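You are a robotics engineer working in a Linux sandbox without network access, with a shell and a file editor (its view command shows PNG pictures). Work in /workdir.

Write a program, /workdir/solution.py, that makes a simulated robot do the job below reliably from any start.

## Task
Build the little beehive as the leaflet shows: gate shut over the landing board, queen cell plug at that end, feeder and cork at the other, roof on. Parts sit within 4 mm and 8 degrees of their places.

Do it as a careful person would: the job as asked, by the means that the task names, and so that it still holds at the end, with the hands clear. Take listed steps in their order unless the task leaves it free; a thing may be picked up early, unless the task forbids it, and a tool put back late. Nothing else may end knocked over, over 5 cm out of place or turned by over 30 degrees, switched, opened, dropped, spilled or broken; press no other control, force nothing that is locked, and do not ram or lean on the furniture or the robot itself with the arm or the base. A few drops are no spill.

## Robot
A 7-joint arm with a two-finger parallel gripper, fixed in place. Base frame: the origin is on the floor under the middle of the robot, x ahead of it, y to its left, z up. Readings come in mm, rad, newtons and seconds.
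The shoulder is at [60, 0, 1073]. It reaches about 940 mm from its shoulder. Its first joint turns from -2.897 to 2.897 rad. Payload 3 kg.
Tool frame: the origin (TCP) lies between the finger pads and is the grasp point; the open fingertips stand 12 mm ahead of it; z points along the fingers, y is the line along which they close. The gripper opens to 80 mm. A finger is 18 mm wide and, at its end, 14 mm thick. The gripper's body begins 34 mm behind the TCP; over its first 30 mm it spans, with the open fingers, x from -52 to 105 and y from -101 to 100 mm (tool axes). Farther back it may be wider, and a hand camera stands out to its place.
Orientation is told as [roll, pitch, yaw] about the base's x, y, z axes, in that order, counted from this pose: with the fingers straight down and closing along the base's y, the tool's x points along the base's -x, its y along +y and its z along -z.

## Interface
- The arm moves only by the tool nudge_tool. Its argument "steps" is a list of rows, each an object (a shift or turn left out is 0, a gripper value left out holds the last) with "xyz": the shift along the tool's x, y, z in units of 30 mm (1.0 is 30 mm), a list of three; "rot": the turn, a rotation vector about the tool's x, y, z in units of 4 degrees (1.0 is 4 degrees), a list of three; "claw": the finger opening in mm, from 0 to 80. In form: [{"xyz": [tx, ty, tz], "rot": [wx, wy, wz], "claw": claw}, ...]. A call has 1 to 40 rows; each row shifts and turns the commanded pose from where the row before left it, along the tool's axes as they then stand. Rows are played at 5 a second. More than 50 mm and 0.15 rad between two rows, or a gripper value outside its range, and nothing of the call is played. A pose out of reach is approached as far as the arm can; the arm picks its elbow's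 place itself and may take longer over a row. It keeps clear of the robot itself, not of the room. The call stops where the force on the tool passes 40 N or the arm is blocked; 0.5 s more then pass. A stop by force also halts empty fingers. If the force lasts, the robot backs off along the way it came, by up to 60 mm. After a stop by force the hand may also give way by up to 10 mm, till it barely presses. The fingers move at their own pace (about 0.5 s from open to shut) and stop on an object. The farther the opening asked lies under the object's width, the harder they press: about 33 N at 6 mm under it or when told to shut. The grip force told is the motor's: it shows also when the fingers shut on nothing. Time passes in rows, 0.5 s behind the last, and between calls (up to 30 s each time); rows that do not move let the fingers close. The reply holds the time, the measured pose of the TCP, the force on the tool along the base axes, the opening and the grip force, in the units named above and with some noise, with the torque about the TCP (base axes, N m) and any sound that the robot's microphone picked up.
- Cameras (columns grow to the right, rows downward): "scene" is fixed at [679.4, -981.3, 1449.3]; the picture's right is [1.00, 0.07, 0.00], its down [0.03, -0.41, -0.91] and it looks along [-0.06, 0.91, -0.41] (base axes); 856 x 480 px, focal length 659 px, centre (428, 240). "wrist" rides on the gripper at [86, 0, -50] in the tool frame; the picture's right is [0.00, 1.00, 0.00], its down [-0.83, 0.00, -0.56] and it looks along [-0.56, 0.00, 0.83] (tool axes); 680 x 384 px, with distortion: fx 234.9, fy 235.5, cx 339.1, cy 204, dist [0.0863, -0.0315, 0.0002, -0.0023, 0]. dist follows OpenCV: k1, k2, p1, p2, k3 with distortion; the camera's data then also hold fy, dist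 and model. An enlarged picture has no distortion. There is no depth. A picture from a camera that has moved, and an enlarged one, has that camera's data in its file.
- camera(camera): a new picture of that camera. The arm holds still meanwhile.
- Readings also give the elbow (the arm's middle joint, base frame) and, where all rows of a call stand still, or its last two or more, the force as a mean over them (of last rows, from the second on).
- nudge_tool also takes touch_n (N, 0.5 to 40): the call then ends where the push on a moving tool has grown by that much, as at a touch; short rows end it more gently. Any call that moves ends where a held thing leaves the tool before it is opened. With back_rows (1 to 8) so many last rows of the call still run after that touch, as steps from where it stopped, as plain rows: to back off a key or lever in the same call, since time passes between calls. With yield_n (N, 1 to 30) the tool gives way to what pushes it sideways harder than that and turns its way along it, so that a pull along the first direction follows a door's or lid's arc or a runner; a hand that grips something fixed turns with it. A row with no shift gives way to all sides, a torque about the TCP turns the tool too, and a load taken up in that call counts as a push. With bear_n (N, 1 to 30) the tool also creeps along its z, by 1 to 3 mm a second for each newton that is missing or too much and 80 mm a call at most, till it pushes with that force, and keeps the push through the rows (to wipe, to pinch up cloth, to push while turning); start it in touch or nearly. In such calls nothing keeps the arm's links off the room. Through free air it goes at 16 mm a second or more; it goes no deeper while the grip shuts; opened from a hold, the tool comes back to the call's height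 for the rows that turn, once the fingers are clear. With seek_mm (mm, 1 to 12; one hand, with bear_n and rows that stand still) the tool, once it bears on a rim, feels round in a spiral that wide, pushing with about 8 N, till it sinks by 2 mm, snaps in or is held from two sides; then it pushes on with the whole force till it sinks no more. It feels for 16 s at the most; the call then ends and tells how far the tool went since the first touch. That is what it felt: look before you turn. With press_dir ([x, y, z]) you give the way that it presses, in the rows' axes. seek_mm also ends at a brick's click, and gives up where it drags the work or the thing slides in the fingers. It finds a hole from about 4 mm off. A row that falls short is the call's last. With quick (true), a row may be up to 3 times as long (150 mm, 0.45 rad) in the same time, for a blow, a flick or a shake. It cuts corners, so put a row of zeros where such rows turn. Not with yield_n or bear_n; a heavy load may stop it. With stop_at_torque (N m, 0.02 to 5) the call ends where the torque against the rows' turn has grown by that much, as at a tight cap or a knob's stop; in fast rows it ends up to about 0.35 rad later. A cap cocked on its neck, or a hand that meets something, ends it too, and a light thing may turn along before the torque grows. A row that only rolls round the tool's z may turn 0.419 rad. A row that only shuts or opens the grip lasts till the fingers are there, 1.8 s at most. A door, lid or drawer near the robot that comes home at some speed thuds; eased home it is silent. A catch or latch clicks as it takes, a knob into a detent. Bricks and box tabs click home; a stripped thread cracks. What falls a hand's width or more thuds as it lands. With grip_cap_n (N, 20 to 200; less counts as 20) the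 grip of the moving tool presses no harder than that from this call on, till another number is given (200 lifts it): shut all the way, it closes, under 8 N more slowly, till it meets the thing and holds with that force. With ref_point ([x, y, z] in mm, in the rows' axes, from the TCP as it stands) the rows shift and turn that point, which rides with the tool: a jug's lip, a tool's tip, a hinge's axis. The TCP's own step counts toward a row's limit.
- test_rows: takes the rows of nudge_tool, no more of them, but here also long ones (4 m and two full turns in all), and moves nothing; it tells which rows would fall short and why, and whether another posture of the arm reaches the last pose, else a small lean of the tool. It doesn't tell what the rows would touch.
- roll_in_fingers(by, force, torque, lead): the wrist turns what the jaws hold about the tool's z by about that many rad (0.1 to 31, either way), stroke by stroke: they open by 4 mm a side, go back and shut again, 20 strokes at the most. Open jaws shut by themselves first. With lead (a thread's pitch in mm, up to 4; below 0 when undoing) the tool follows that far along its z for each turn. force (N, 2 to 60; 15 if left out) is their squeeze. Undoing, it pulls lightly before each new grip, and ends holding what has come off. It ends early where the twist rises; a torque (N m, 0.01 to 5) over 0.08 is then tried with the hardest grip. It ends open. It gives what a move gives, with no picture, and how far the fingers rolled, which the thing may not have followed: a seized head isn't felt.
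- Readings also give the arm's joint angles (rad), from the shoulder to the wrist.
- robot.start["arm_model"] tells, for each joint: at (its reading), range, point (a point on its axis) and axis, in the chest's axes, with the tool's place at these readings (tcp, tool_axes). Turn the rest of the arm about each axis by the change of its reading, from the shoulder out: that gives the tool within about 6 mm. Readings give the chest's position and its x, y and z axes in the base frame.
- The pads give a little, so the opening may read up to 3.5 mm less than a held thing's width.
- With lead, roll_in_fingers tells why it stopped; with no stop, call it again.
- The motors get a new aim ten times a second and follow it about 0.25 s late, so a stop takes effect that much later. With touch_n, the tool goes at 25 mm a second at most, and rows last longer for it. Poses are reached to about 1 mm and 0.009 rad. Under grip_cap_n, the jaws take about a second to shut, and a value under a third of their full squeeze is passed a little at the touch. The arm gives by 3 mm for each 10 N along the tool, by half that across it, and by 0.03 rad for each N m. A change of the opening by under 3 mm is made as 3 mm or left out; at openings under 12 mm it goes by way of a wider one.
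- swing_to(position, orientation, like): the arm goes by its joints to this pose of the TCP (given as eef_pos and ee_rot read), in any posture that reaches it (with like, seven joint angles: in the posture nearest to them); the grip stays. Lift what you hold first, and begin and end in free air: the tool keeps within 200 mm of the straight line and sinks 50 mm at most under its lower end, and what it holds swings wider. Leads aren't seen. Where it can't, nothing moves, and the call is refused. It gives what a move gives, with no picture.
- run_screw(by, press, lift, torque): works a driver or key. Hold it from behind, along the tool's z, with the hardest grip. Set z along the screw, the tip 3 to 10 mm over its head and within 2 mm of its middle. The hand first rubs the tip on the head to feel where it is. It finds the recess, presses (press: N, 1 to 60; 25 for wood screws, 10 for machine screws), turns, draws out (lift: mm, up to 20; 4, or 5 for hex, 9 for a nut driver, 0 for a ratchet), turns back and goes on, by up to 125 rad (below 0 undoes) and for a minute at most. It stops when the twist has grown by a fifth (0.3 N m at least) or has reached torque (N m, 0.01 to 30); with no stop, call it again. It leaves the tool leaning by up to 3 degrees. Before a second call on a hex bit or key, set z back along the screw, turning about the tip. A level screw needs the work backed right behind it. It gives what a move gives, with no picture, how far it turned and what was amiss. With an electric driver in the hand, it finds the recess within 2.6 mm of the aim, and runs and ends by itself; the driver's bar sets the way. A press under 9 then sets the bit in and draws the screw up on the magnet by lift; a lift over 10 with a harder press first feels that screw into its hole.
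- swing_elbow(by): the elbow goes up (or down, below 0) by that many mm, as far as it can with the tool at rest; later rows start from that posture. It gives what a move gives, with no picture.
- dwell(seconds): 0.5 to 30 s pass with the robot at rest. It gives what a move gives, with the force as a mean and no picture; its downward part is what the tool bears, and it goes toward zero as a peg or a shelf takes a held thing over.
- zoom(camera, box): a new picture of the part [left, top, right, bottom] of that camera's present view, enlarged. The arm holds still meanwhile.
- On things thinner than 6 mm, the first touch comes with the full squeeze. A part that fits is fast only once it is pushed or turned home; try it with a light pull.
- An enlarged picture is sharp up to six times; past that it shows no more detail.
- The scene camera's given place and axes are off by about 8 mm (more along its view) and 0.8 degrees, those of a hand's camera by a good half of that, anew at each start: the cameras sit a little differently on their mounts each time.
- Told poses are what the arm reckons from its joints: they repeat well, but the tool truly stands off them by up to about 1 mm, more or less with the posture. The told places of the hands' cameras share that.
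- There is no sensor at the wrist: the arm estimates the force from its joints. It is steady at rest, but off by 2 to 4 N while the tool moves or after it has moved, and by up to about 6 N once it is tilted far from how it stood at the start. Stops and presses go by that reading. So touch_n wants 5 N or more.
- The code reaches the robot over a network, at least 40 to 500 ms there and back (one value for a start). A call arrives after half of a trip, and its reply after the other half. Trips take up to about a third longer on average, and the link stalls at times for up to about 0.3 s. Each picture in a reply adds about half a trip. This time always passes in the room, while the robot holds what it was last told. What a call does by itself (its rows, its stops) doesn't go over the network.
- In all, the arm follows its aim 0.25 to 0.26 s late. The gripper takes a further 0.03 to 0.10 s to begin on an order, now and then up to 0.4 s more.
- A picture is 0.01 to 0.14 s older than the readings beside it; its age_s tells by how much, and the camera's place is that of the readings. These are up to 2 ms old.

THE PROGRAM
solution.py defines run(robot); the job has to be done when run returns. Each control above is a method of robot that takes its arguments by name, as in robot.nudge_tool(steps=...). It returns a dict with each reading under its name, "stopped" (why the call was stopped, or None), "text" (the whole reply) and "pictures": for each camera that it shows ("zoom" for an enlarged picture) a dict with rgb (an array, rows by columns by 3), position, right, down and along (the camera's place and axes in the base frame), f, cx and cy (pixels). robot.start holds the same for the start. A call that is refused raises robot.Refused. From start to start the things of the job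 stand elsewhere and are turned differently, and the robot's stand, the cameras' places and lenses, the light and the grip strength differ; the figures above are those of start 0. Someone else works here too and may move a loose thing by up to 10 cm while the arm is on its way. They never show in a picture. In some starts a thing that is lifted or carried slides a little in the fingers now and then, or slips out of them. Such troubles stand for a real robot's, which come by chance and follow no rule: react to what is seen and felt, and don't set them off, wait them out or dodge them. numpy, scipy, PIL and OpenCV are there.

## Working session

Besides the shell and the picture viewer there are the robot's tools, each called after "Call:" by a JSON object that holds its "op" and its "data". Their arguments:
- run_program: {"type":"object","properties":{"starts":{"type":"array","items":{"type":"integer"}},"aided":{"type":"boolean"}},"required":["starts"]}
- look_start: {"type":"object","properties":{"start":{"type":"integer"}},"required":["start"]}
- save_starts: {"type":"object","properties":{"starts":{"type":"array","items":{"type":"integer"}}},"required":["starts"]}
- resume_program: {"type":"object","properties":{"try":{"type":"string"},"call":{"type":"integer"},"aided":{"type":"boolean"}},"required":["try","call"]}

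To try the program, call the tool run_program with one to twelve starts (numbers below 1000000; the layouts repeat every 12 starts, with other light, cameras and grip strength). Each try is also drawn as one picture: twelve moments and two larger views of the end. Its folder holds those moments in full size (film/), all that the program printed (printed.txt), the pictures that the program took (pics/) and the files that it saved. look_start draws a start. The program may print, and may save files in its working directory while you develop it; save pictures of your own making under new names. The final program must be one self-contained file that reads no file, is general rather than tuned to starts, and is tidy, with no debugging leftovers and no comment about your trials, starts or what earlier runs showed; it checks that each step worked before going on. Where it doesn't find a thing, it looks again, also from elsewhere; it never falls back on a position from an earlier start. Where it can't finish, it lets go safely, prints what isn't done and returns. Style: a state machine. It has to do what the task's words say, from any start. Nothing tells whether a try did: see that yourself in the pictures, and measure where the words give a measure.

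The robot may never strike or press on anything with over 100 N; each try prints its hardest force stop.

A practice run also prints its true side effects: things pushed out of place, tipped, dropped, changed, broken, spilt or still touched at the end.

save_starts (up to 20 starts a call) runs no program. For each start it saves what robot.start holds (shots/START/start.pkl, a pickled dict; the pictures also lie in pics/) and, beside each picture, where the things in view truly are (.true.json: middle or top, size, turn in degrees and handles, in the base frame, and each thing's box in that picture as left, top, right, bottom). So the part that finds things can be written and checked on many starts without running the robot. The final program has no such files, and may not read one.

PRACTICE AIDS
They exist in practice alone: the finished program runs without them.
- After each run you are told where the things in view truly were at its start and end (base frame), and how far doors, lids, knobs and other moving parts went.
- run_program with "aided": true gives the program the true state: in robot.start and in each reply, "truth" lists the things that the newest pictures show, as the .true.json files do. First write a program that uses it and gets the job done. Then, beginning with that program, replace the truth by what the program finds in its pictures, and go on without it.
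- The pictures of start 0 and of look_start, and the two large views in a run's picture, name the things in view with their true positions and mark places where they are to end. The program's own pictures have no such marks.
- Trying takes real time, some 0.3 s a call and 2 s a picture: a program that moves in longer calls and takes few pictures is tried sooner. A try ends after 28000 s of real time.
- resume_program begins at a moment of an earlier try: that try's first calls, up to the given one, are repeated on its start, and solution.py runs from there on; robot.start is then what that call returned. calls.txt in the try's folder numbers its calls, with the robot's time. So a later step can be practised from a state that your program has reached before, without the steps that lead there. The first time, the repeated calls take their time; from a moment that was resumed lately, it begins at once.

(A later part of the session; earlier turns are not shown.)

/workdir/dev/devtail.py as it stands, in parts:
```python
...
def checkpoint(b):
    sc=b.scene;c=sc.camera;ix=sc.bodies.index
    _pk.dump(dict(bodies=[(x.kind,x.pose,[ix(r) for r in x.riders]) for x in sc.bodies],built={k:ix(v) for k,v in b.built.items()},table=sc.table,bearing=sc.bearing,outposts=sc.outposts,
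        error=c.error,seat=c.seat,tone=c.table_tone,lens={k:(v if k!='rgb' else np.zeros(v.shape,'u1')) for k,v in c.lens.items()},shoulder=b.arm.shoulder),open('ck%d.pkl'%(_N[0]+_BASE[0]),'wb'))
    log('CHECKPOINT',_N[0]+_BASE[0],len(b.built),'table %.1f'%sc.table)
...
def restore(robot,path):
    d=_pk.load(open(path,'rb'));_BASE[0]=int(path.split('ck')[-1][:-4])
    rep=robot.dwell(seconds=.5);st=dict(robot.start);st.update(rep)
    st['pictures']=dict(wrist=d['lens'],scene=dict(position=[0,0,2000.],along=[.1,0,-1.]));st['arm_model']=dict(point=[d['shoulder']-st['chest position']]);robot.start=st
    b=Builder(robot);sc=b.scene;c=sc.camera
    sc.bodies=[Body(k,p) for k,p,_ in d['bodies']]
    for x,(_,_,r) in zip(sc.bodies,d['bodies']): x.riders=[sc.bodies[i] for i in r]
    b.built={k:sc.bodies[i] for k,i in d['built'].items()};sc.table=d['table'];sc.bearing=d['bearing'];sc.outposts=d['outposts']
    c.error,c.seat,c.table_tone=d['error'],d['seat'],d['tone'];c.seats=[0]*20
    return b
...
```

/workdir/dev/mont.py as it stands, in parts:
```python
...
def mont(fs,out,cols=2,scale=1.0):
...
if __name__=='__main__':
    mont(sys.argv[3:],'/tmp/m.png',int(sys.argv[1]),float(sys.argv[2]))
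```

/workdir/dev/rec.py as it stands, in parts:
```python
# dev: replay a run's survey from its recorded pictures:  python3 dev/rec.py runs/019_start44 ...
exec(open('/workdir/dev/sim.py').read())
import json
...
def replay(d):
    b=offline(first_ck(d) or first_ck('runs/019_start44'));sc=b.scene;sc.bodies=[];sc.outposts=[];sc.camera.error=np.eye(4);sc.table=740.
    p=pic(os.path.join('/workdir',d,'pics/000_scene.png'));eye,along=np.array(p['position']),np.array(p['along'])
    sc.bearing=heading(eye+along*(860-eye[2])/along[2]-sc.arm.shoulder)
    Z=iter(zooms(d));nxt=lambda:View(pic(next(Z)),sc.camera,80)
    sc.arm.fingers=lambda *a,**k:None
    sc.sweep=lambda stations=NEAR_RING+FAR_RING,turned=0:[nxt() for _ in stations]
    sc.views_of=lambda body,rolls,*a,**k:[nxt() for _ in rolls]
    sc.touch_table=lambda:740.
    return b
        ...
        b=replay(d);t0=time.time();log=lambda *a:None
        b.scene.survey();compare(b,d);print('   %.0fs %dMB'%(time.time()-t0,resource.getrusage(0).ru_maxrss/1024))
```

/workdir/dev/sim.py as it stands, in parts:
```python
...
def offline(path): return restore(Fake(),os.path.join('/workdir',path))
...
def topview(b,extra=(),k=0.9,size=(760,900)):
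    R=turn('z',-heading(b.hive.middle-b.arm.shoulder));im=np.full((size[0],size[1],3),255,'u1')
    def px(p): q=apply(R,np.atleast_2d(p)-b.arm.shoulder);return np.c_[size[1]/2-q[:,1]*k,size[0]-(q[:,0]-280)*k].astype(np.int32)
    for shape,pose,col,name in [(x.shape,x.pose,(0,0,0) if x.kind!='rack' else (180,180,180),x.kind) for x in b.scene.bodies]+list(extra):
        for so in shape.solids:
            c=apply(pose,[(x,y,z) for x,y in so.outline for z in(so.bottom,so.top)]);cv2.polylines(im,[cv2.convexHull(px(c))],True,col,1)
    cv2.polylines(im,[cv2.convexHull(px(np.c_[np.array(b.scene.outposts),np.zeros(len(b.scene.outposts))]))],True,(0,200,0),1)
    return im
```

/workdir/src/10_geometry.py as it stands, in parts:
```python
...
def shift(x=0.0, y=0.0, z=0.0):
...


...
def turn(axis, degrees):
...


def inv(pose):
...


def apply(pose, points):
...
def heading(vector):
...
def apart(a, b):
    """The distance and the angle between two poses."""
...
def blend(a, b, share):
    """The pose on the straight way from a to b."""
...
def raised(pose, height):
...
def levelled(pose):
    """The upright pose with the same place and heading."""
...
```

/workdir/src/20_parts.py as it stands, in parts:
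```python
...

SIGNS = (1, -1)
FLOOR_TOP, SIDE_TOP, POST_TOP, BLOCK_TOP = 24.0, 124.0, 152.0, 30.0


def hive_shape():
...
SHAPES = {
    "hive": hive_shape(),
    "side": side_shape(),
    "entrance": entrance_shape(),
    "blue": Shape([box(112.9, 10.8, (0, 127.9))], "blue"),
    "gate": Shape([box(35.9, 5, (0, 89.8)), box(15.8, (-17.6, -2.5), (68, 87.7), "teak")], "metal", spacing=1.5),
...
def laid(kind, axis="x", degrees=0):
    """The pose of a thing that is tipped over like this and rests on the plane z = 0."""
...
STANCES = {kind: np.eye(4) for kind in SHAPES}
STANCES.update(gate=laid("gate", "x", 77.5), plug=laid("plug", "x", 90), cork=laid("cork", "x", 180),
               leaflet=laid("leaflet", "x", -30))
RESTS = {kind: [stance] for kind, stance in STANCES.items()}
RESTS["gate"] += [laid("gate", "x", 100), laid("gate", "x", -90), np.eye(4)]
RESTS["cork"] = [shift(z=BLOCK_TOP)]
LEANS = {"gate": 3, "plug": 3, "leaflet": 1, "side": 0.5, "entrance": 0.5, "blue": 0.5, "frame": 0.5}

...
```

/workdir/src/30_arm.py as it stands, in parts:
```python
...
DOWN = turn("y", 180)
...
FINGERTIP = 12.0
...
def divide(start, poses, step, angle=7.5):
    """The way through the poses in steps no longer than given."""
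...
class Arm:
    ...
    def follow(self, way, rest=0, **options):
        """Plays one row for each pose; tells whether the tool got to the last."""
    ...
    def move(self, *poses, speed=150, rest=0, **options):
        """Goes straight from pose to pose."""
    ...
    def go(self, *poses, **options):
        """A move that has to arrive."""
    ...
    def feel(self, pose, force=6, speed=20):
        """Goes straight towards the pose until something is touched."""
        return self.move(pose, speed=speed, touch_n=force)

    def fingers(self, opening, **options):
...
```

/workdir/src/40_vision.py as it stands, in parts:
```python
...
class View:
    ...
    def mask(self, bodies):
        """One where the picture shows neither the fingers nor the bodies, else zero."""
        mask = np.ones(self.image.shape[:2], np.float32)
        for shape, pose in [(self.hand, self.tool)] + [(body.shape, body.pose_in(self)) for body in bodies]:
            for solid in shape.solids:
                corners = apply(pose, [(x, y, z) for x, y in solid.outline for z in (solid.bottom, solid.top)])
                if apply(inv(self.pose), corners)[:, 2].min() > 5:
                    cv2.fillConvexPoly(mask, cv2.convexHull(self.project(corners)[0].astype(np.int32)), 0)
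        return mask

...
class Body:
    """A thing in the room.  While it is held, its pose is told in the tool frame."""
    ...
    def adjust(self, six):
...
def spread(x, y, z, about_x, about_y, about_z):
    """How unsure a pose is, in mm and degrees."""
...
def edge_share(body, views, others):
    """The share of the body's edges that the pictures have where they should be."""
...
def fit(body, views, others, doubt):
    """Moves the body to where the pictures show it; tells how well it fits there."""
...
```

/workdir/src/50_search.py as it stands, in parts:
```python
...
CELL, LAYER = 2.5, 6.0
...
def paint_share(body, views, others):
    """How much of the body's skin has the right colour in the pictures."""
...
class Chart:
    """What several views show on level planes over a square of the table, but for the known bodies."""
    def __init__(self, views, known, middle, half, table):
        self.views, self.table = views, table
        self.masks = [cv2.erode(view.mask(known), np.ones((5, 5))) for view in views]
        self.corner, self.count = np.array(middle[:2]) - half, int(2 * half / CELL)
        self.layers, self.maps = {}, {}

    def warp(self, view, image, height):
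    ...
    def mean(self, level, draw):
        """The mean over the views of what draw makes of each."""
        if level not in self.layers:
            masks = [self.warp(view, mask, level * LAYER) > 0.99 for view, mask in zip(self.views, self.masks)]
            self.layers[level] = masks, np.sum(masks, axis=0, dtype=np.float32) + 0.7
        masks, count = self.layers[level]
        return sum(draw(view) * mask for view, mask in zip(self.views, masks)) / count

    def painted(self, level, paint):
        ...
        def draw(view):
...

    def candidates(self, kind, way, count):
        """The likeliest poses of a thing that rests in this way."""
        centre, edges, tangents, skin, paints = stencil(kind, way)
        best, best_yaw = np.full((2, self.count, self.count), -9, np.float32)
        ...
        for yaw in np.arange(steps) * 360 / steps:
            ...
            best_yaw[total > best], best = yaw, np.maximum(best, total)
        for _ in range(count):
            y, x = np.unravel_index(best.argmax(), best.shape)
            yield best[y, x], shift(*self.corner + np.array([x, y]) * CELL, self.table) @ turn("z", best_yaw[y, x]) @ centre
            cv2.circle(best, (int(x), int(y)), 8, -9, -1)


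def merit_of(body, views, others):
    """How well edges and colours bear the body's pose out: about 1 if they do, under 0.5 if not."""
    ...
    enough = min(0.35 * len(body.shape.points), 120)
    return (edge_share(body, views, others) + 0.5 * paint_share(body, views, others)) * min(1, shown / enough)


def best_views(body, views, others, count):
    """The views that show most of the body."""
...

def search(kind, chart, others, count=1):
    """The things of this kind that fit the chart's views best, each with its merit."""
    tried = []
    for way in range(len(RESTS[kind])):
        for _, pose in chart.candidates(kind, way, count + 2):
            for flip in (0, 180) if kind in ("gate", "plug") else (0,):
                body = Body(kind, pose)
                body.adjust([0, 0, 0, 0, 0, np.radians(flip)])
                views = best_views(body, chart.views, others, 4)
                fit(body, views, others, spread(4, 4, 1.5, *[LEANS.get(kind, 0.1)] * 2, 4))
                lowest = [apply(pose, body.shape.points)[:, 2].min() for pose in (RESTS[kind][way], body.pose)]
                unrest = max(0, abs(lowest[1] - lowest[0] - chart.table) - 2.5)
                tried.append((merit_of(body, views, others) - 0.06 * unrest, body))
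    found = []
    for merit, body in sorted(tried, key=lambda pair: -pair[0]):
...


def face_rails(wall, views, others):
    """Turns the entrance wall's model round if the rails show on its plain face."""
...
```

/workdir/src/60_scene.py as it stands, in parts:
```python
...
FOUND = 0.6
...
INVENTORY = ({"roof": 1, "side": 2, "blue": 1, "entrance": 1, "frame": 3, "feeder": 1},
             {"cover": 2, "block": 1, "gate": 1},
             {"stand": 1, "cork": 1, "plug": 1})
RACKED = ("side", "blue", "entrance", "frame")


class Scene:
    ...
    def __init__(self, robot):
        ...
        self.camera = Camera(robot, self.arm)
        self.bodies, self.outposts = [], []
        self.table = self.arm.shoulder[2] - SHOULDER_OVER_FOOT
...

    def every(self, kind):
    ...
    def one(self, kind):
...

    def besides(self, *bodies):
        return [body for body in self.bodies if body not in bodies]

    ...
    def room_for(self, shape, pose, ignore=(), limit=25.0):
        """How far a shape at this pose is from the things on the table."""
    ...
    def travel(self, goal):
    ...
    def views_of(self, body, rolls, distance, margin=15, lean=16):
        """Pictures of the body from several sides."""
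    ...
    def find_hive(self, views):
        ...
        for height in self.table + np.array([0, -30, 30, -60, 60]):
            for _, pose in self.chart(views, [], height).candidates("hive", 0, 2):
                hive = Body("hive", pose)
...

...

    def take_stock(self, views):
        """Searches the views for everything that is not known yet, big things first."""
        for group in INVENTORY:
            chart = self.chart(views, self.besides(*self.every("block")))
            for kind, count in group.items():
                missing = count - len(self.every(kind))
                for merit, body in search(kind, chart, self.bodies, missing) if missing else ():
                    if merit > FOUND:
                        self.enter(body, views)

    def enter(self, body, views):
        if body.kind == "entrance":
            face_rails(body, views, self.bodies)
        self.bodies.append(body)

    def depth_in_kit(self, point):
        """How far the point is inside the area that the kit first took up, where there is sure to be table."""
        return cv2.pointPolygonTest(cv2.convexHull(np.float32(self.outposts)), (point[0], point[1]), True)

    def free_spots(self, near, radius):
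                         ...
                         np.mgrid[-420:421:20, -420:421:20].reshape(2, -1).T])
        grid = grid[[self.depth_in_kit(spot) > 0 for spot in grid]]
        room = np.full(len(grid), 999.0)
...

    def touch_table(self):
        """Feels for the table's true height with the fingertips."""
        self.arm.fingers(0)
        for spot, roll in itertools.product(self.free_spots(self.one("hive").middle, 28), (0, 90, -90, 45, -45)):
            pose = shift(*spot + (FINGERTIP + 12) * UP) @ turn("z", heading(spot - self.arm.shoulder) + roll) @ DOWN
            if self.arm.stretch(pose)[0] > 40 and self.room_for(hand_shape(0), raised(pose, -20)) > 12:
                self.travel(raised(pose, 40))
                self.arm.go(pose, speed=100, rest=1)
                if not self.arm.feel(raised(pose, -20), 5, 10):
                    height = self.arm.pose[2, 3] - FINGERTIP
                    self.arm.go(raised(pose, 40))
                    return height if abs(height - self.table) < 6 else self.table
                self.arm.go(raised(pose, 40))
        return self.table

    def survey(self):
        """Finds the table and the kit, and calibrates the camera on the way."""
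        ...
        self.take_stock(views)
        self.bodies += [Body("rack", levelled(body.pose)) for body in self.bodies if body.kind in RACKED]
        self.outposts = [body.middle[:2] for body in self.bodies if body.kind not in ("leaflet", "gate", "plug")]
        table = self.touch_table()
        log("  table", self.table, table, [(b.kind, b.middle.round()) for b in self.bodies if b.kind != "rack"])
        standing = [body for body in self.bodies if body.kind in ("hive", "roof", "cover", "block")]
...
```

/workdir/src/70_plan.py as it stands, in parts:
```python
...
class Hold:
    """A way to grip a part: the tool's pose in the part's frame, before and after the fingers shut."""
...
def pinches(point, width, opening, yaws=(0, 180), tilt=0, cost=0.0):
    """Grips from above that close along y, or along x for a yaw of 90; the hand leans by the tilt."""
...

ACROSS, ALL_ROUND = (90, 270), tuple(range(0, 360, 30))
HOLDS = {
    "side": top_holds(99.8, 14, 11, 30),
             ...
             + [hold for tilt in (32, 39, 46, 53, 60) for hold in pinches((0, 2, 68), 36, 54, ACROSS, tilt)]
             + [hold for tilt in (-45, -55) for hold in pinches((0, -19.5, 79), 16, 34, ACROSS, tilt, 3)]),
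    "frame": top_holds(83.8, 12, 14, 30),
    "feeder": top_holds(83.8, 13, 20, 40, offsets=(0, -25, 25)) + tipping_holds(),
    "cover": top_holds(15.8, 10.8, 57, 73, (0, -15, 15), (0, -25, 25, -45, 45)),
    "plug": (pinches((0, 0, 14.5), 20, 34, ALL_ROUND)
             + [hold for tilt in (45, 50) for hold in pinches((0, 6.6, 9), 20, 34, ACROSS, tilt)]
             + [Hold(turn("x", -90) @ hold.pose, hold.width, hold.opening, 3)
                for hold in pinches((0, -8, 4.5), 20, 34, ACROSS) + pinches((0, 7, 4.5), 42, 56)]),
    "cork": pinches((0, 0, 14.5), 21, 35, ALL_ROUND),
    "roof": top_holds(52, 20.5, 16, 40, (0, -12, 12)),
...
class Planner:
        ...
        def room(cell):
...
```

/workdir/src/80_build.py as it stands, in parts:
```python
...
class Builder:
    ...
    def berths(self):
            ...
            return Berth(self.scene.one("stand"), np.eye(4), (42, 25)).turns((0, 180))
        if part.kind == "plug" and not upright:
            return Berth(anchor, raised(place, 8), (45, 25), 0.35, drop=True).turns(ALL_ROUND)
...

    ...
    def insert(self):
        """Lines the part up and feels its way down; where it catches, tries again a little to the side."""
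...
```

```bash
cd /workdir; python3 - <<'E'
import sys; sys.path.insert(0,'dev'); from ed import sub
sub('50_','''    def candidates(self, kind, way, count):
        """The likeliest poses of a thing that rests in this way."""''','''    def candidates(self, kind, way, count, shunned=()):
        """The likeliest poses of a thing that rests in this way, other than close to the shunned bodies."""''')
sub('50_','''        for _ in range(count):
            y, x = np.unravel_index''','''        for body in shunned:
            cv2.circle(best, np.int32((body.middle[:2] - self.corner) / CELL).tolist(), int(85 / CELL), -9, -1)
        for _ in range(count):
            y, x = np.unravel_index''')
sub('50_','''            yield best[y, x], shift(*self.corner''','''            yield shift(*self.corner''')
sub('50_','''            cv2.circle(best, (int(x), int(y)), 8, -9, -1)''','''            cv2.circle(best, (int(x), int(y)), 5 if kind in SMALL else 8, -9, -1)''')
sub('50_','''    tried = []
    for way in range(len(RESTS[kind])):
        for _, pose in chart.candidates(kind, way, count + 2):
            for flip in (0, 180) if kind in ("gate", "plug") else (0,):
                body = Body(kind, pose)
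                body.adjust([0, 0, 0, 0, 0, np.radians(flip)])
                views = best_views(body, chart.views, others, 4)
                fit(body, views, others, spread(4, 4, 1.5, *[LEANS.get(kind, 0.1)] * 2, 4))
                lowest = [apply(pose, body.shape.points)[:, 2].min() for pose in (RESTS[kind][way], body.pose)]
                unrest = max(0, abs(lowest[1] - lowest[0] - chart.table) - 2.5)
                tried.append((merit_of(body, views, others) - 0.06 * unrest, body))
''','''    tried = []
    for pose in guesses(kind, chart, others, count):
        body = Body(kind, pose)
        views = best_views(body, chart.views, others, 4)
        fit(body, views, others, spread(4, 4, 1.5, *[LEANS.get(kind, 0.1)] * 2, 4))
        rise = apply(body.pose, body.shape.points)[:, 2].min() - apply(pose, body.shape.points)[:, 2].min()
        tried.append((merit_of(body, views, others) - 0.06 * max(0, abs(rise) - 2.5), body))
''')
sub('50_','''def search(kind, chart, others, count=1):''','''def guesses(kind, chart, others, count):
    """Poses worth trying: in the holders that the thing belongs in, and wherever the chart suggests."""
    for other in others:
        if other.kind == "block" and kind in PEGS:
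            yield from (other.pose @ shift(30 * side, 0, BLOCK_TOP) for side in SIGNS)
        if other.kind == "gate" and kind == "stand" and other.pose[2, 2] > 0.9:
            yield levelled(other.pose)
    shunned = [other for other in others if other.kind == "rack" and kind in SMALL]
    for way in range(len(RESTS[kind])):
        for pose in chart.candidates(kind, way, count + (5 if kind in SMALL else 2), shunned):
            yield pose
            if kind in ("gate", *PEGS):
                middle = shift(*apply(pose, SHAPES[kind].middle))
                yield middle @ turn("z", 180) @ inv(middle) @ pose


def search(kind, chart, others, count=1):''')
sub('20_','''SIGNS = (1, -1)
''','''SIGNS = (1, -1)
RACKED, PEGS = ("side", "blue", "entrance", "frame"), ("plug", "cork")
SMALL = ("stand", *PEGS)
''')
sub('20_','''STANCES.update(gate=laid("gate", "x", 77.5), plug=laid("plug", "x", 90), cork=laid("cork", "x", 180),
               leaflet=laid("leaflet", "x", -30))''','''STANCES.update(gate=laid("gate", "x", 77.5), plug=laid("plug", "x", 90), cork=laid("cork", "x", 90),
               leaflet=laid("leaflet", "x", -30))''')
sub('20_','''RESTS["cork"] = [shift(z=BLOCK_TOP)]
''','')
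sub('20_','''LEANS = {"gate": 3, "plug": 3,''','''LEANS = {"gate": 3, "plug": 2, "cork": 2,''')
sub('60_','''RACKED = ("side", "blue", "entrance", "frame")
''','')
sub('60_','''            for _, pose in self.chart(views, [], height).candidates("hive", 0, 2):''','''            for pose in self.chart(views, [], height).candidates("hive", 0, 2):''')
sub('60_','''    def take_stock(self, views):
        """Searches the views for everything that is not known yet, big things first."""
        for group in INVENTORY:
            chart = self.chart(views, self.besides(*self.every("block")))
            for kind, count in group.items():
                missing = count - len(self.every(kind))
                for merit, body in search(kind, chart, self.bodies, missing) if missing else ():
                    if merit > FOUND:
                        self.enter(body, views)

    def enter(self, body, views):
        if body.kind == "entrance":
            face_rails(body, views, self.bodies)
        self.bodies.append(body)
''','''    def missing(self, group):
        return {kind: count - len(self.every(kind)) for kind, count in group.items() if count > len(self.every(kind))}

    def take_stock(self, views, around=None):
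        """Searches the views for everything that is not known yet, big things first."""
        for group in filter(self.missing, INVENTORY):
            known = self.besides(*self.every("rack"))
            chart = Chart(views, known, around.middle, 240, self.table) if around else self.chart(views, known)
            for kind, count in self.missing(group).items():
                for merit, body in search(kind, chart, self.bodies, count):
                    if merit > FOUND:
                        self.enter(body, views)

    def look_closer(self):
        """Searches for what is still missing in closer pictures round the things that are known."""
        for body in [body for kind in ("block", "gate", "cover", "blue") for body in self.every(kind)]:
            if any(map(self.missing, INVENTORY)):
                self.take_stock(self.views_of(body, (-60, 0, 60), 260, 130), body)

    def enter(self, body, views):
        if body.kind == "entrance":
            face_rails(body, views, self.bodies)
        if body.kind in RACKED:
            self.bodies.append(Body("rack", levelled(body.pose)))
        self.bodies.append(body)
''')
sub('60_','''        self.bodies += [Body("rack", levelled(body.pose)) for body in self.bodies if body.kind in RACKED]
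        self.outposts = [body.middle[:2] for body in self.bodies if body.kind not in ("leaflet", "gate", "plug")]
''','''        self.outposts = [body.middle[:2] for body in self.bodies if body.kind not in ("leaflet", "gate", "plug")]
        self.look_closer()
''')
E
sed -i 's/    sc.touch_table=lambda:740./    sc.touch_table=lambda:740.;sc.look_closer=lambda:None/' dev/rec.py
sed -i "s|        b.scene.survey();compare(b,d);print|        b.scene.survey();compare(b,d);_BASE[0]=1000+int(d.split('start')[1])%12;checkpoint(b);os.system('mkdir -p /workdir/dev/L; mv /tmp/ck%d.pkl /workdir/dev/L/'%_BASE[0]);print|" dev/rec.py
(python3 dev/rec.py runs/019_start{36,37,38,39,40,41} > /tmp/a1 2>&1 &  python3 dev/rec.py runs/019_start{42,43,44,45,46,47} > /tmp/a2 2>&1; wait); cat /tmp/a1 /tmp/a2
```

```text
019_start36 table 740.0 stand [] leaf [(array([774., 588., 879.]), -50)] [('cork', array([ 1.,  0., -2.]), 6, 0, 2)]
   50s 319MB
019_start37 table 740.0 stand [array([488., 218., 752.])] leaf [(array([704., 662., 878.]), -41)] []
   51s 329MB
019_start38 table 740.0 stand [array([486., 219., 754.])] leaf [(array([616., 625., 877.]), -55)] [('cork', array([-134.,  142.,  -20.]), 96, 0, -4)]
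   49s 331MB
019_start39 table 740.0 stand [array([594., 112., 752.])] leaf [(array([807., 536., 874.]), -42)] [('plug', array([ 1., -1.,  1.]), 94, 90, -1), ('cork', array([-0., -1., -0.]), 7, 0, 0)]
   54s 333MB
019_start40 table 740.0 stand [array([558., 148., 752.])] leaf [(array([749., 544., 878.]), -55)] [('plug', array([-1.,  1.,  1.]), 94, 90, 1), ('cork', array([-2., -0.,  0.]), 8, 0, 1)]
   52s 335MB
019_start41 table 740.0 stand [array([523., 183., 752.])] leaf [(array([664., 582., 878.]), -43)] [('plug', array([-1.,  1.,  2.]), 96, 90, 1), ('cork', array([-1., -0., -0.]), 8, 0, 2)]
   52s 341MB
019_start42 table 740.0 stand [array([558., 219., 751.])] leaf [(array([871., 547., 877.]), -50)] [('cork', array([-1.,  1., -0.]), 6, 0, -3)]
   54s 321MB
019_start43 table 740.0 stand [array([595., 112., 752.])] leaf [(array([753., 528., 878.]), -31)] [('cork', array([ 1., -0.,  0.]), 5, 0, 1)]
   53s 329MB
019_start44 table 740.0 stand [array([594., 112., 752.])] leaf [(array([842., 523., 878.]), -45)] [('plug', array([-1.,  1.,  0.]), 94, 90, -1), ('cork', array([-0., -1.,  0.]), 6, 0, 0)]
   54s 330MB
019_start45 table 740.0 stand [array([ 501., -189.,  750.])] leaf [(array([934.,  62., 878.]), -80)] [('plug', array([2., 2., 1.]), 96, 90, -1), ('cork', array([2., 2., 1.]), 5, 0, 0)]
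   52s 332MB
019_start46 table 740.0 stand [array([629., 148., 751.])] leaf [(array([869., 536., 878.]), -48)] [('cork', array([-0.,  0., -0.]), 8, 0, -1)]
   56s 334MB
019_start47 table 740.0 stand [array([524., 254., 751.])] leaf [(array([708., 702., 876.]), -49)] [('cork', array([1., 0., 1.]), 4, 0, 2)]
   49s 335MB
```

```bash
cd /workdir; python3 - <<'E'
import sys; sys.path.insert(0,'dev'); from ed import sub
sub('50_','''        self.layers, self.maps = {}, {}
''','''        self.maps = {}
''')
sub('50_','''        if level not in self.layers:
            masks = [self.warp(view, mask, level * LAYER) > 0.99 for view, mask in zip(self.views, self.masks)]
            self.layers[level] = masks, np.sum(masks, axis=0, dtype=np.float32) + 0.7
        masks, count = self.layers[level]
        return sum(draw(view) * mask for view, mask in zip(self.views, masks)) / count
''','''        masks = [self.warp(view, mask, level * LAYER) == 255 for view, mask in zip(self.views, self.masks)]
        count = np.sum(masks, axis=0, dtype=np.float32) + 0.7
        return sum(draw(view) * mask for view, mask in zip(self.views, masks)) / count
''')
sub('40_','''        """One where the picture shows neither the fingers nor the bodies, else zero."""
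        mask = np.ones(self.image.shape[:2], np.float32)''','''        """White where the picture shows neither the fingers nor the bodies, else black."""
        mask = np.full(self.image.shape[:2], 255, np.uint8)''')
sub('20_','''LEANS = {"gate": 3, "plug": 2, "cork": 2,''','''LEANS = {"gate": 3, "plug": 0.3, "cork": 0.3,''')
sub('60_','''{"stand": 1, "cork": 1, "plug": 1})''','''{"stand": 1, "plug": 1, "cork": 1})''')
sub('60_','''                    if merit > FOUND:
                        self.enter(body, views)''','''                    if merit > FOUND and self.room_for(body.shape, body.pose, self.holders()) > -4:
                        self.enter(body, views)''')
sub('60_','''    def besides(self, *bodies):''','''    def holders(self):
        """The things whose models do not show the slots and holes that parts stand in."""
        return self.every("rack") + self.every("block")

    def besides(self, *bodies):''')
sub('30_','''        return self.move(pose, speed=speed, touch_n=force)''','''        length = apart(self.aim, pose)[0]
        near = blend(self.aim, pose, max(0, 1 - 9 / max(length, 1)))
        way = divide(self.aim, [near], speed / 5) if length > 9 else []
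        return self.follow(way + divide(near, [pose], 1.5), touch_n=force)''')
E
(python3 dev/rec.py runs/019_start{36,37,38,39,40,41} > /tmp/a1 2>&1 &  python3 dev/rec.py runs/019_start{42,43,44,45,46,47} > /tmp/a2 2>&1; wait); cat /tmp/a1 /tmp/a2 | cut -c1-200 | sed 's/leaf.*)\] \[/[/'
cat > /tmp/t2.py <<'E'
exec(open('/workdir/dev/sim.py').read())
ims=[]
for k in range(12):
    b=offline('dev/L/ck%d.pkl'%(1000+k));im=topview(b,k=0.75,size=(420,560));cv2.putText(im,str(k),(5,25),0,.8,(255,0,0),2);ims.append(im)
mont(ims,'/tmp/m.png',3,1)
E
python3 /tmp/t2.py
```

```text
019_start36 table 740.0 stand [] []
   55s 285MB
019_start37 table 740.0 stand [array([488., 218., 752.])] [('plug', array([ 122., -182.,   15.]), 0, 90, 73)]
   49s 292MB
019_start38 table 740.0 stand [array([486., 219., 754.])] [('cork stopper', 'missing')]
   46s 294MB
019_start39 table 740.0 stand [array([594., 112., 752.])] []
   50s 297MB
019_start40 table 740.0 stand [array([558., 148., 752.])] []
   47s 300MB
019_start41 table 740.0 stand [array([523., 183., 752.])] [('plug', array([ 86., -47.,  15.]), 1, 90, 89)]
   49s 303MB
019_start42 table 740.0 stand [array([558., 219., 751.])] [('plug', array([ 87., -73.,  16.]), 1, 90, 49)]
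   55s 286MB
019_start43 table 740.0 stand [array([595., 112., 752.])] []
   50s 289MB
019_start44 table 740.0 stand [array([594., 112., 752.])] []
   48s 292MB
019_start45 table 740.0 stand [array([ 501., -189.,  750.])] [('plug', array([ -27., -110.,   14.]), 0, 90, -28)]
   47s 293MB
019_start46 table 740.0 stand [array([629., 148., 751.])] []
   46s 293MB
019_start47 table 740.0 stand [array([524., 254., 751.])] [('plug', array([ 84., -81.,  17.]), 0, 90, -15)]
   50s 293MB
```

View /tmp/m.png

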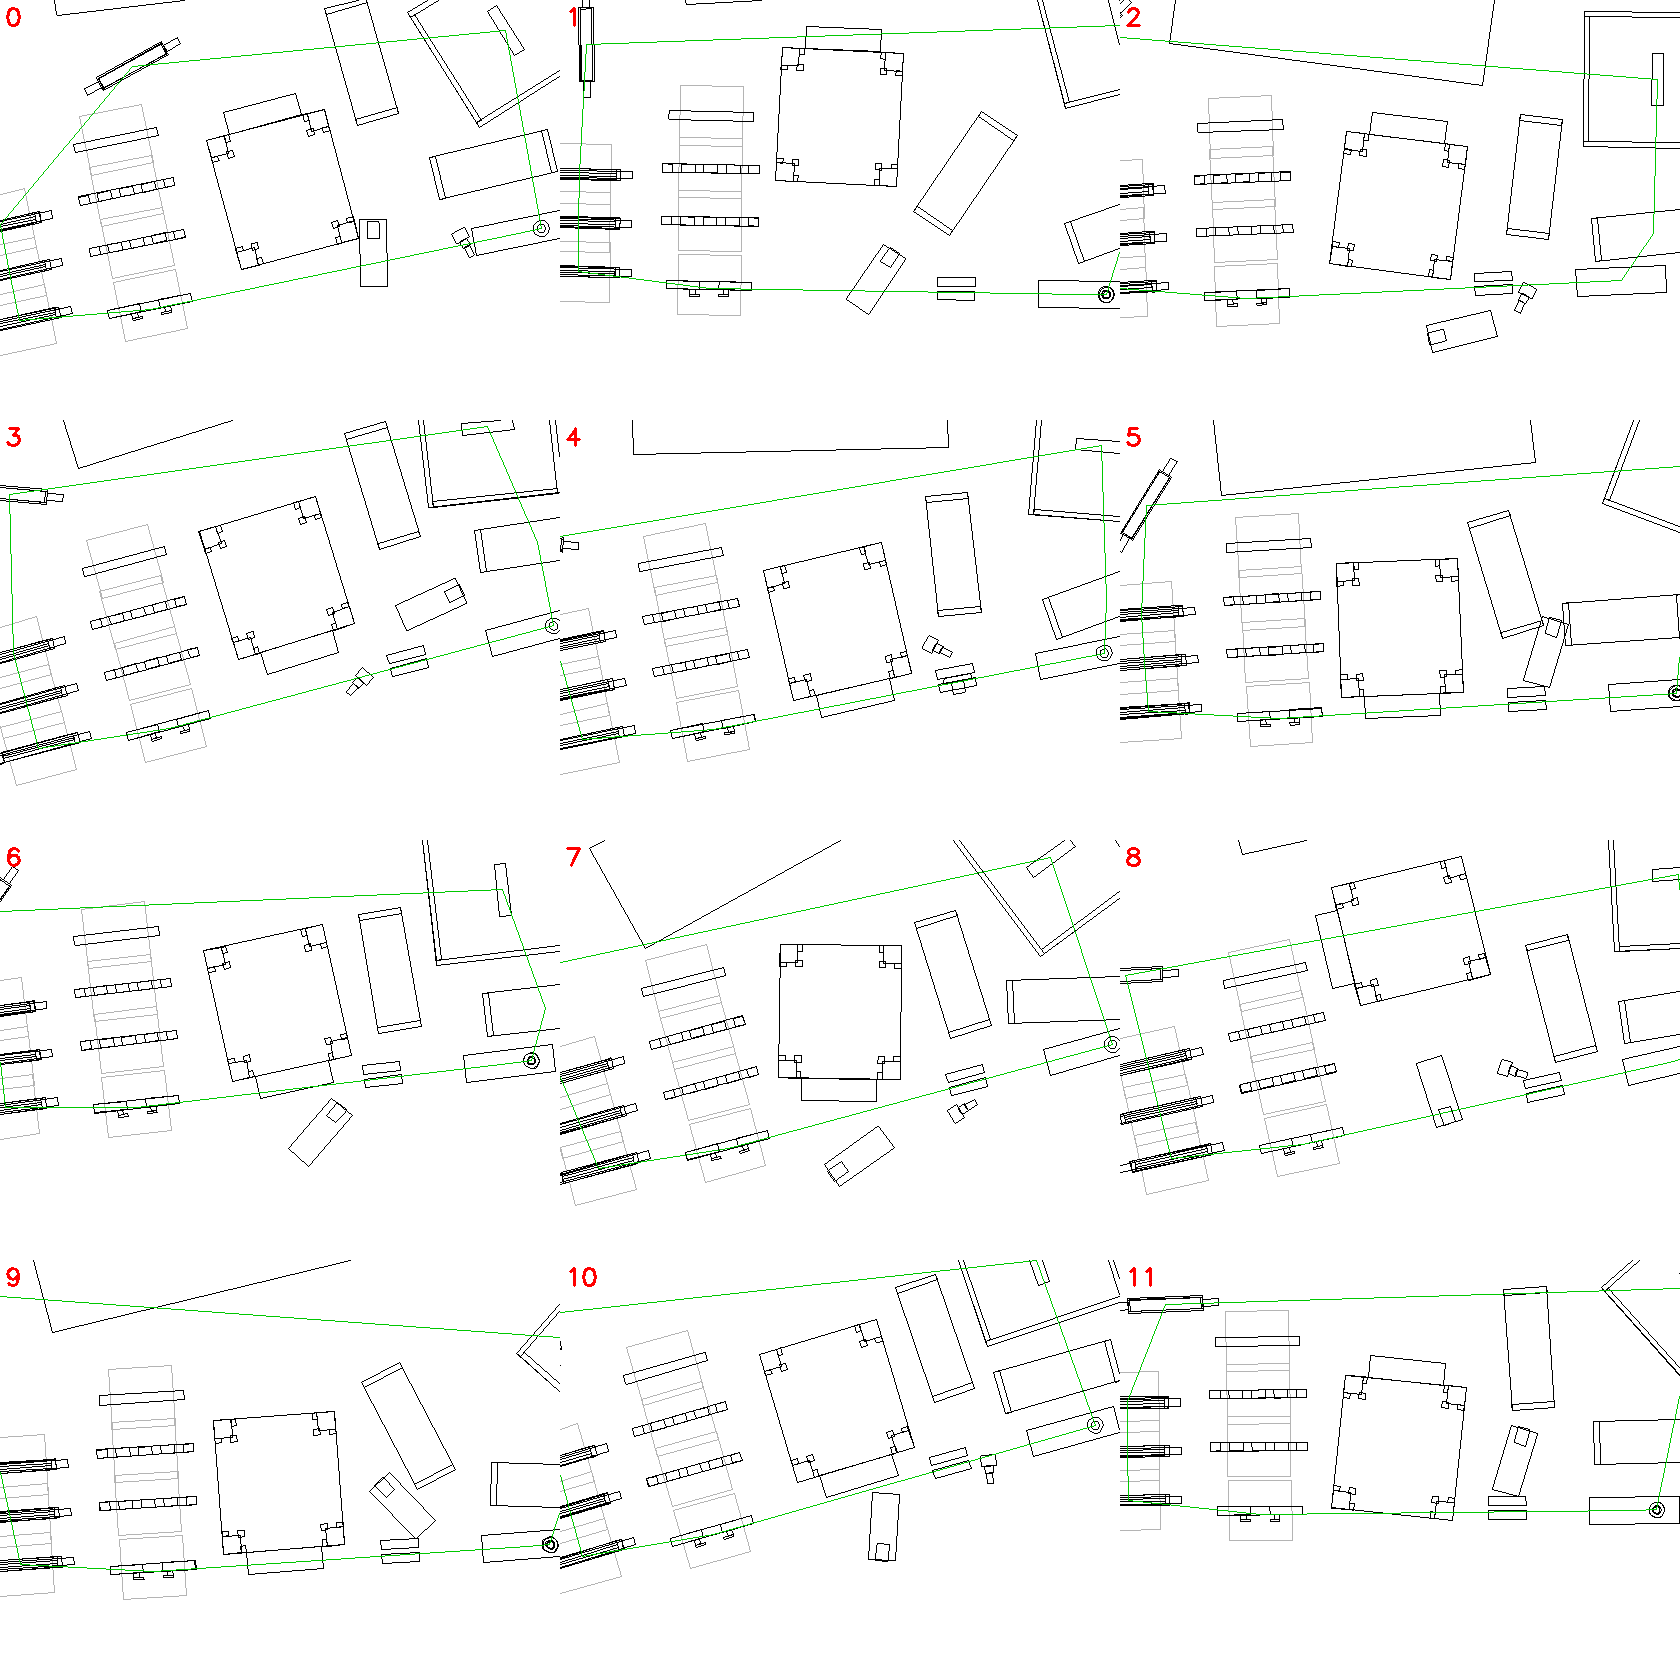

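```bash
cd /workdir; python3 - <<'E'
import sys; sys.path.insert(0,'dev'); from ed import sub
sub('50_','''    return (edge_share(body, views, others) + 0.5 * paint_share(body, views, others)) * min(1, shown / enough)''',
'''    paint = paint_share(body, views, others)
    vivid = min(1, paint / 0.2) if body.kind == "plug" else 1
    return (edge_share(body, views, others) + 0.5 * paint) * min(1, shown / enough) * vivid''')
sub('60_','''        self.bodies, self.outposts = [], []''','''        self.bodies, self.outposts, self.ground = [], [], None''')
sub('60_','''        return cv2.pointPolygonTest(cv2.convexHull(np.float32(self.outposts)), (point[0], point[1]), True)''',
'''        return cv2.pointPolygonTest(self.ground, (point[0], point[1]), True)''')
sub('60_','''        grid = grid[[self.depth_in_kit(spot) > 0 for spot in grid]]''','''        grid = grid[[self.depth_in_kit(spot) > 10 for spot in grid]]''')
s=open('src/60_scene.py').read()
a=s.index('    def touch_table(self):'); b=s.index('    def survey(self):')
s=s[:a]+'''    def touch_table(self):
        """The table's true height, felt with the fingertips on the hive's nearest post."""
        tops = apply(self.one("hive").pose, [(69 * a, 77 * b, POST_TOP + FINGERTIP) for a in SIGNS for b in SIGNS])
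        top = min(tops, key=lambda point: np.linalg.norm(point - self.arm.shoulder))
        pose = shift(*top) @ turn("z", heading(top - self.arm.shoulder)) @ DOWN
        self.arm.fingers(0)
        self.travel(raised(pose, 45))
        self.arm.go(raised(pose, 10), speed=100, rest=1)
        touched = not self.arm.feel(raised(pose, -8), 5, 8)
        height = self.arm.pose[2, 3] - top[2]
        self.arm.go(raised(pose, 45))
        return self.table + height if touched else self.table

'''+s[b:]
open('src/60_scene.py','w').write(s)
sub('60_','''        self.look_closer()
''','''        self.look_closer()
        feet = np.vstack([apply(body.pose, body.shape.points) for body in self.bodies if body.kind not in ("gate", "plug", "rack")])
        self.ground = cv2.convexHull(np.float32(feet[feet[:, 2] < self.table + 6, :2]))
''')
sub('70_','''ACROSS, ALL_ROUND = (90, 270), tuple(range(0, 360, 30))
''','''def lying_gate_holds():
    """Grips across the gate as it lies on its knob, good for moving it to where there is more room."""
    holds = []
    for along, lean in itertools.product((68, 45, 20), (-30, -15, 0, 15, 30, 45)):
        tip = 1.6 + FINGERTIP * np.cos(np.radians(lean)) + 9 * abs(np.sin(np.radians(lean)))
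        lift = max(2, (tip - apply(STANCES["gate"], [0, 0, along])[2]) / STANCES["gate"][2, 1])
        holds += pinches((0, lift, along), 36, 52, ACROSS, 77.5 + lean, 1 + lift / 5)
    return holds


ACROSS, ALL_ROUND = (90, 270), tuple(range(0, 360, 30))


def peg_holds(width):
    """Grips on a peg's head: from above as it stands, and aslant or square as it lies."""
    square = pinches((0, -8, 4.5), width, width + 14, ACROSS)
    return (pinches((0, 0, 14.5), width, width + 14, ALL_ROUND)
            + [hold for tilt in (45, 50) for hold in pinches((0, 6.6, 9), width, width + 14, ACROSS, tilt)]
            + [Hold(turn("x", -90) @ hold.pose, hold.width, hold.opening, 3) for hold in square])


''')
sub('70_','''             + [hold for tilt in (-45, -55) for hold in pinches((0, -19.5, 79), 16, 34, ACROSS, tilt, 3)]),''',
'''             + [hold for tilt in (-45, -55) for hold in pinches((0, -19.5, 79), 16, 34, ACROSS, tilt, 3)]
             + lying_gate_holds()),''')
sub('70_','''    "plug": (pinches((0, 0, 14.5), 20, 34, ALL_ROUND)
             + [hold for tilt in (45, 50) for hold in pinches((0, 6.6, 9), 20, 34, ACROSS, tilt)]
             + [Hold(turn("x", -90) @ hold.pose, hold.width, hold.opening, 3)
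                for hold in pinches((0, -8, 4.5), 20, 34, ACROSS) + pinches((0, 7, 4.5), 42, 56)]),
    "cork": pinches((0, 0, 14.5), 21, 35, ALL_ROUND),''','''    "plug": peg_holds(20) + [Hold(turn("x", -90) @ hold.pose, 42, 56, 3) for hold in pinches((0, 7, 4.5), 42, 56)],
    "cork": peg_holds(21),''')
sub('80_','''        if part.kind == "plug" and not upright:''','''        if part.kind in PEGS and not upright:''')
E
sed -i "s/outposts=sc.outposts,/outposts=sc.outposts,ground=sc.ground,/; s/sc.outposts=d\['outposts'\]/sc.outposts=d['outposts'];sc.ground=d.get('ground',cv2.convexHull(np.float32(sc.outposts)))/" dev/devtail.py
sed -i 's/cv2.convexHull(px(np.c_\[np.array(b.scene.outposts),np.zeros(len(b.scene.outposts))\]))/px(np.c_[b.scene.ground[:,0],np.zeros(len(b.scene.ground))])/' dev/sim.py
(python3 dev/rec.py runs/019_start{36,37,38,39,40,41} > /tmp/a1 2>&1 &  python3 dev/rec.py runs/019_start{42,43,44,45,46,47} > /tmp/a2 2>&1; wait); cat /tmp/a1 /tmp/a2 | grep -v MB | cut -c1-200 | sed 's/leaf.*)\] \[/[/'
grep -n "stand\|sight gate" runs/019_start36/log.txt | cut -c1-200 | tail -5; W=200 ./lg 019_start47 | tail -6
```

```text
019_start36 table 740.0 stand [] []
019_start37 table 740.0 stand [array([488., 218., 752.])] []
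019_start38 table 740.0 stand [array([486., 219., 754.])] [('cork stopper', 'missing')]
019_start39 table 740.0 stand [array([594., 112., 752.])] []
019_start40 table 740.0 stand [array([558., 148., 752.])] []
019_start41 table 740.0 stand [array([523., 183., 752.])] []
019_start42 table 740.0 stand [array([558., 219., 751.])] []
019_start43 table 740.0 stand [array([595., 112., 752.])] []
019_start44 table 740.0 stand [array([594., 112., 752.])] []
019_start45 table 740.0 stand [array([ 501., -189.,  750.])] []
019_start46 table 740.0 stand [array([629., 148., 751.])] []
019_start47 table 740.0 stand [array([524., 254., 751.])] []
82:[129 393s]   sight gate 1.16 [-0.05  0.88  0.64  2.03 -0.63 -0.08]
[135 398s]   sight gate 1.0 [ 1.29  3.22 -1.16  0.67 -0.27  6.53]
[135 398s] STATE drag gate
[135 399s]   drag [ 29.5  589.69 769.29   0.     0.    90.14] [ 36.96 -18.8    0.  ]
[138 403s]   sight gate 0.58 [-0.48 -0.01  0.4   0.02  0.09  0.03]
[138 403s] SETBACK the gate is not where it was
[138 403s] STATE give_up gate
```

```bash
cd /workdir; python3 dev/mont.py 2 0.55 runs/019_start47/v135* runs/019_start47/v138* runs/019_start36/v129* runs/019_start46/v1[3-9]*line_gate* 2>/dev/null; ls runs/019_start46/v1[3-9]*; W=220 ./lg 019_start46 | grep -A30 "CHECKPOINT.* 4 " | head -30
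```

```text
runs/019_start46/v133_sight_gate.jpg
runs/019_start46/v140_line_gate.jpg
runs/019_start46/v142_line_gate.jpg
runs/019_start46/v144_line_gate.jpg
runs/019_start46/v146_line_gate.jpg
runs/019_start46/v155_sight_gate.jpg
runs/019_start46/v158_sight_gate.jpg
runs/019_start46/v165_sight_gate.jpg
[124 373s] CHECKPOINT 124 4 table 736.3
[129 379s]   sight gate 1.08 [-0.47  0.51 -0.92 -0.76  0.11  1.56]
[130 380s]   route hold [  0.     2.    68.   109.16 109.16 -31.3 ] tool polar [ 22.02 466.9  755.17   0.06  -0.78 183.9 ] berth stand [ 14.53 586.43 804.87   0.28  -0.48  30.24]
[130 380s] STATE grasp gate
[133 385s]   sight gate 1.2 [ 0.14  0.11 -0.95 -0.22 -0.08  0.49]
[136 387s]   gap 36.0
[140 397s]   line 42 miss 4.25 [-1.45  4.25 -0.22  0.23  0.17 -0.02] merit 0.73 grip [ 0.44  0.36 -0.53  0.11  0.17 -0.15] anchor 0.76 [ 0.49 -3.01  0.28]
[142 399s]   line 42 miss 1.25 [-0.57  1.21 -0.26  0.5   0.05 -0.11] merit 0.78 grip [ 0.27  0.28 -0.5   0.04  0.44 -0.06] anchor 0.75 [0.02 0.08 0.05]
[144 401s]   line 25 miss 0.66 [ 0.66 -0.28 -0.53  0.26 -0.14 -0.2 ] merit 0.82 grip [-0.04  0.22 -0.22  0.05  0.89  0.1 ] anchor 0.77 [-0.45 -0.21 -0.05]
[146 402s]   line 25 miss 0.19 [-0.17 -0.12  0.15 -0.54 -0.04 -0.24] merit 0.81 grip [ 0.5   0.31 -0.27  0.1   0.13  0.01] anchor 0.78 [0.25 0.1  0.09]
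[147 404s]   down (0, 0) height -0.3 [0.  0.8 0.6]
[155 412s]   sight gate 0.8 [ 0.18  3.55 -0.87  3.09 -0.34  0.13]
[155 412s] STATE drag gate
[155 413s]   drag [ 14.83 591.99 838.37   0.    -0.    45.27] [ 27.72 -21.36   0.  ]
[158 416s]   sight gate 0.71 [ 0.02 -0.77 -0.18 -0.    0.05  0.47]
[165 423s]   sight gate 0.26 [-5.85 -5.57  0.32 -0.01 -0.08 -1.58]
[165 423s] SETBACK the gate is not where it was
[165 423s] STATE give_up gate
```

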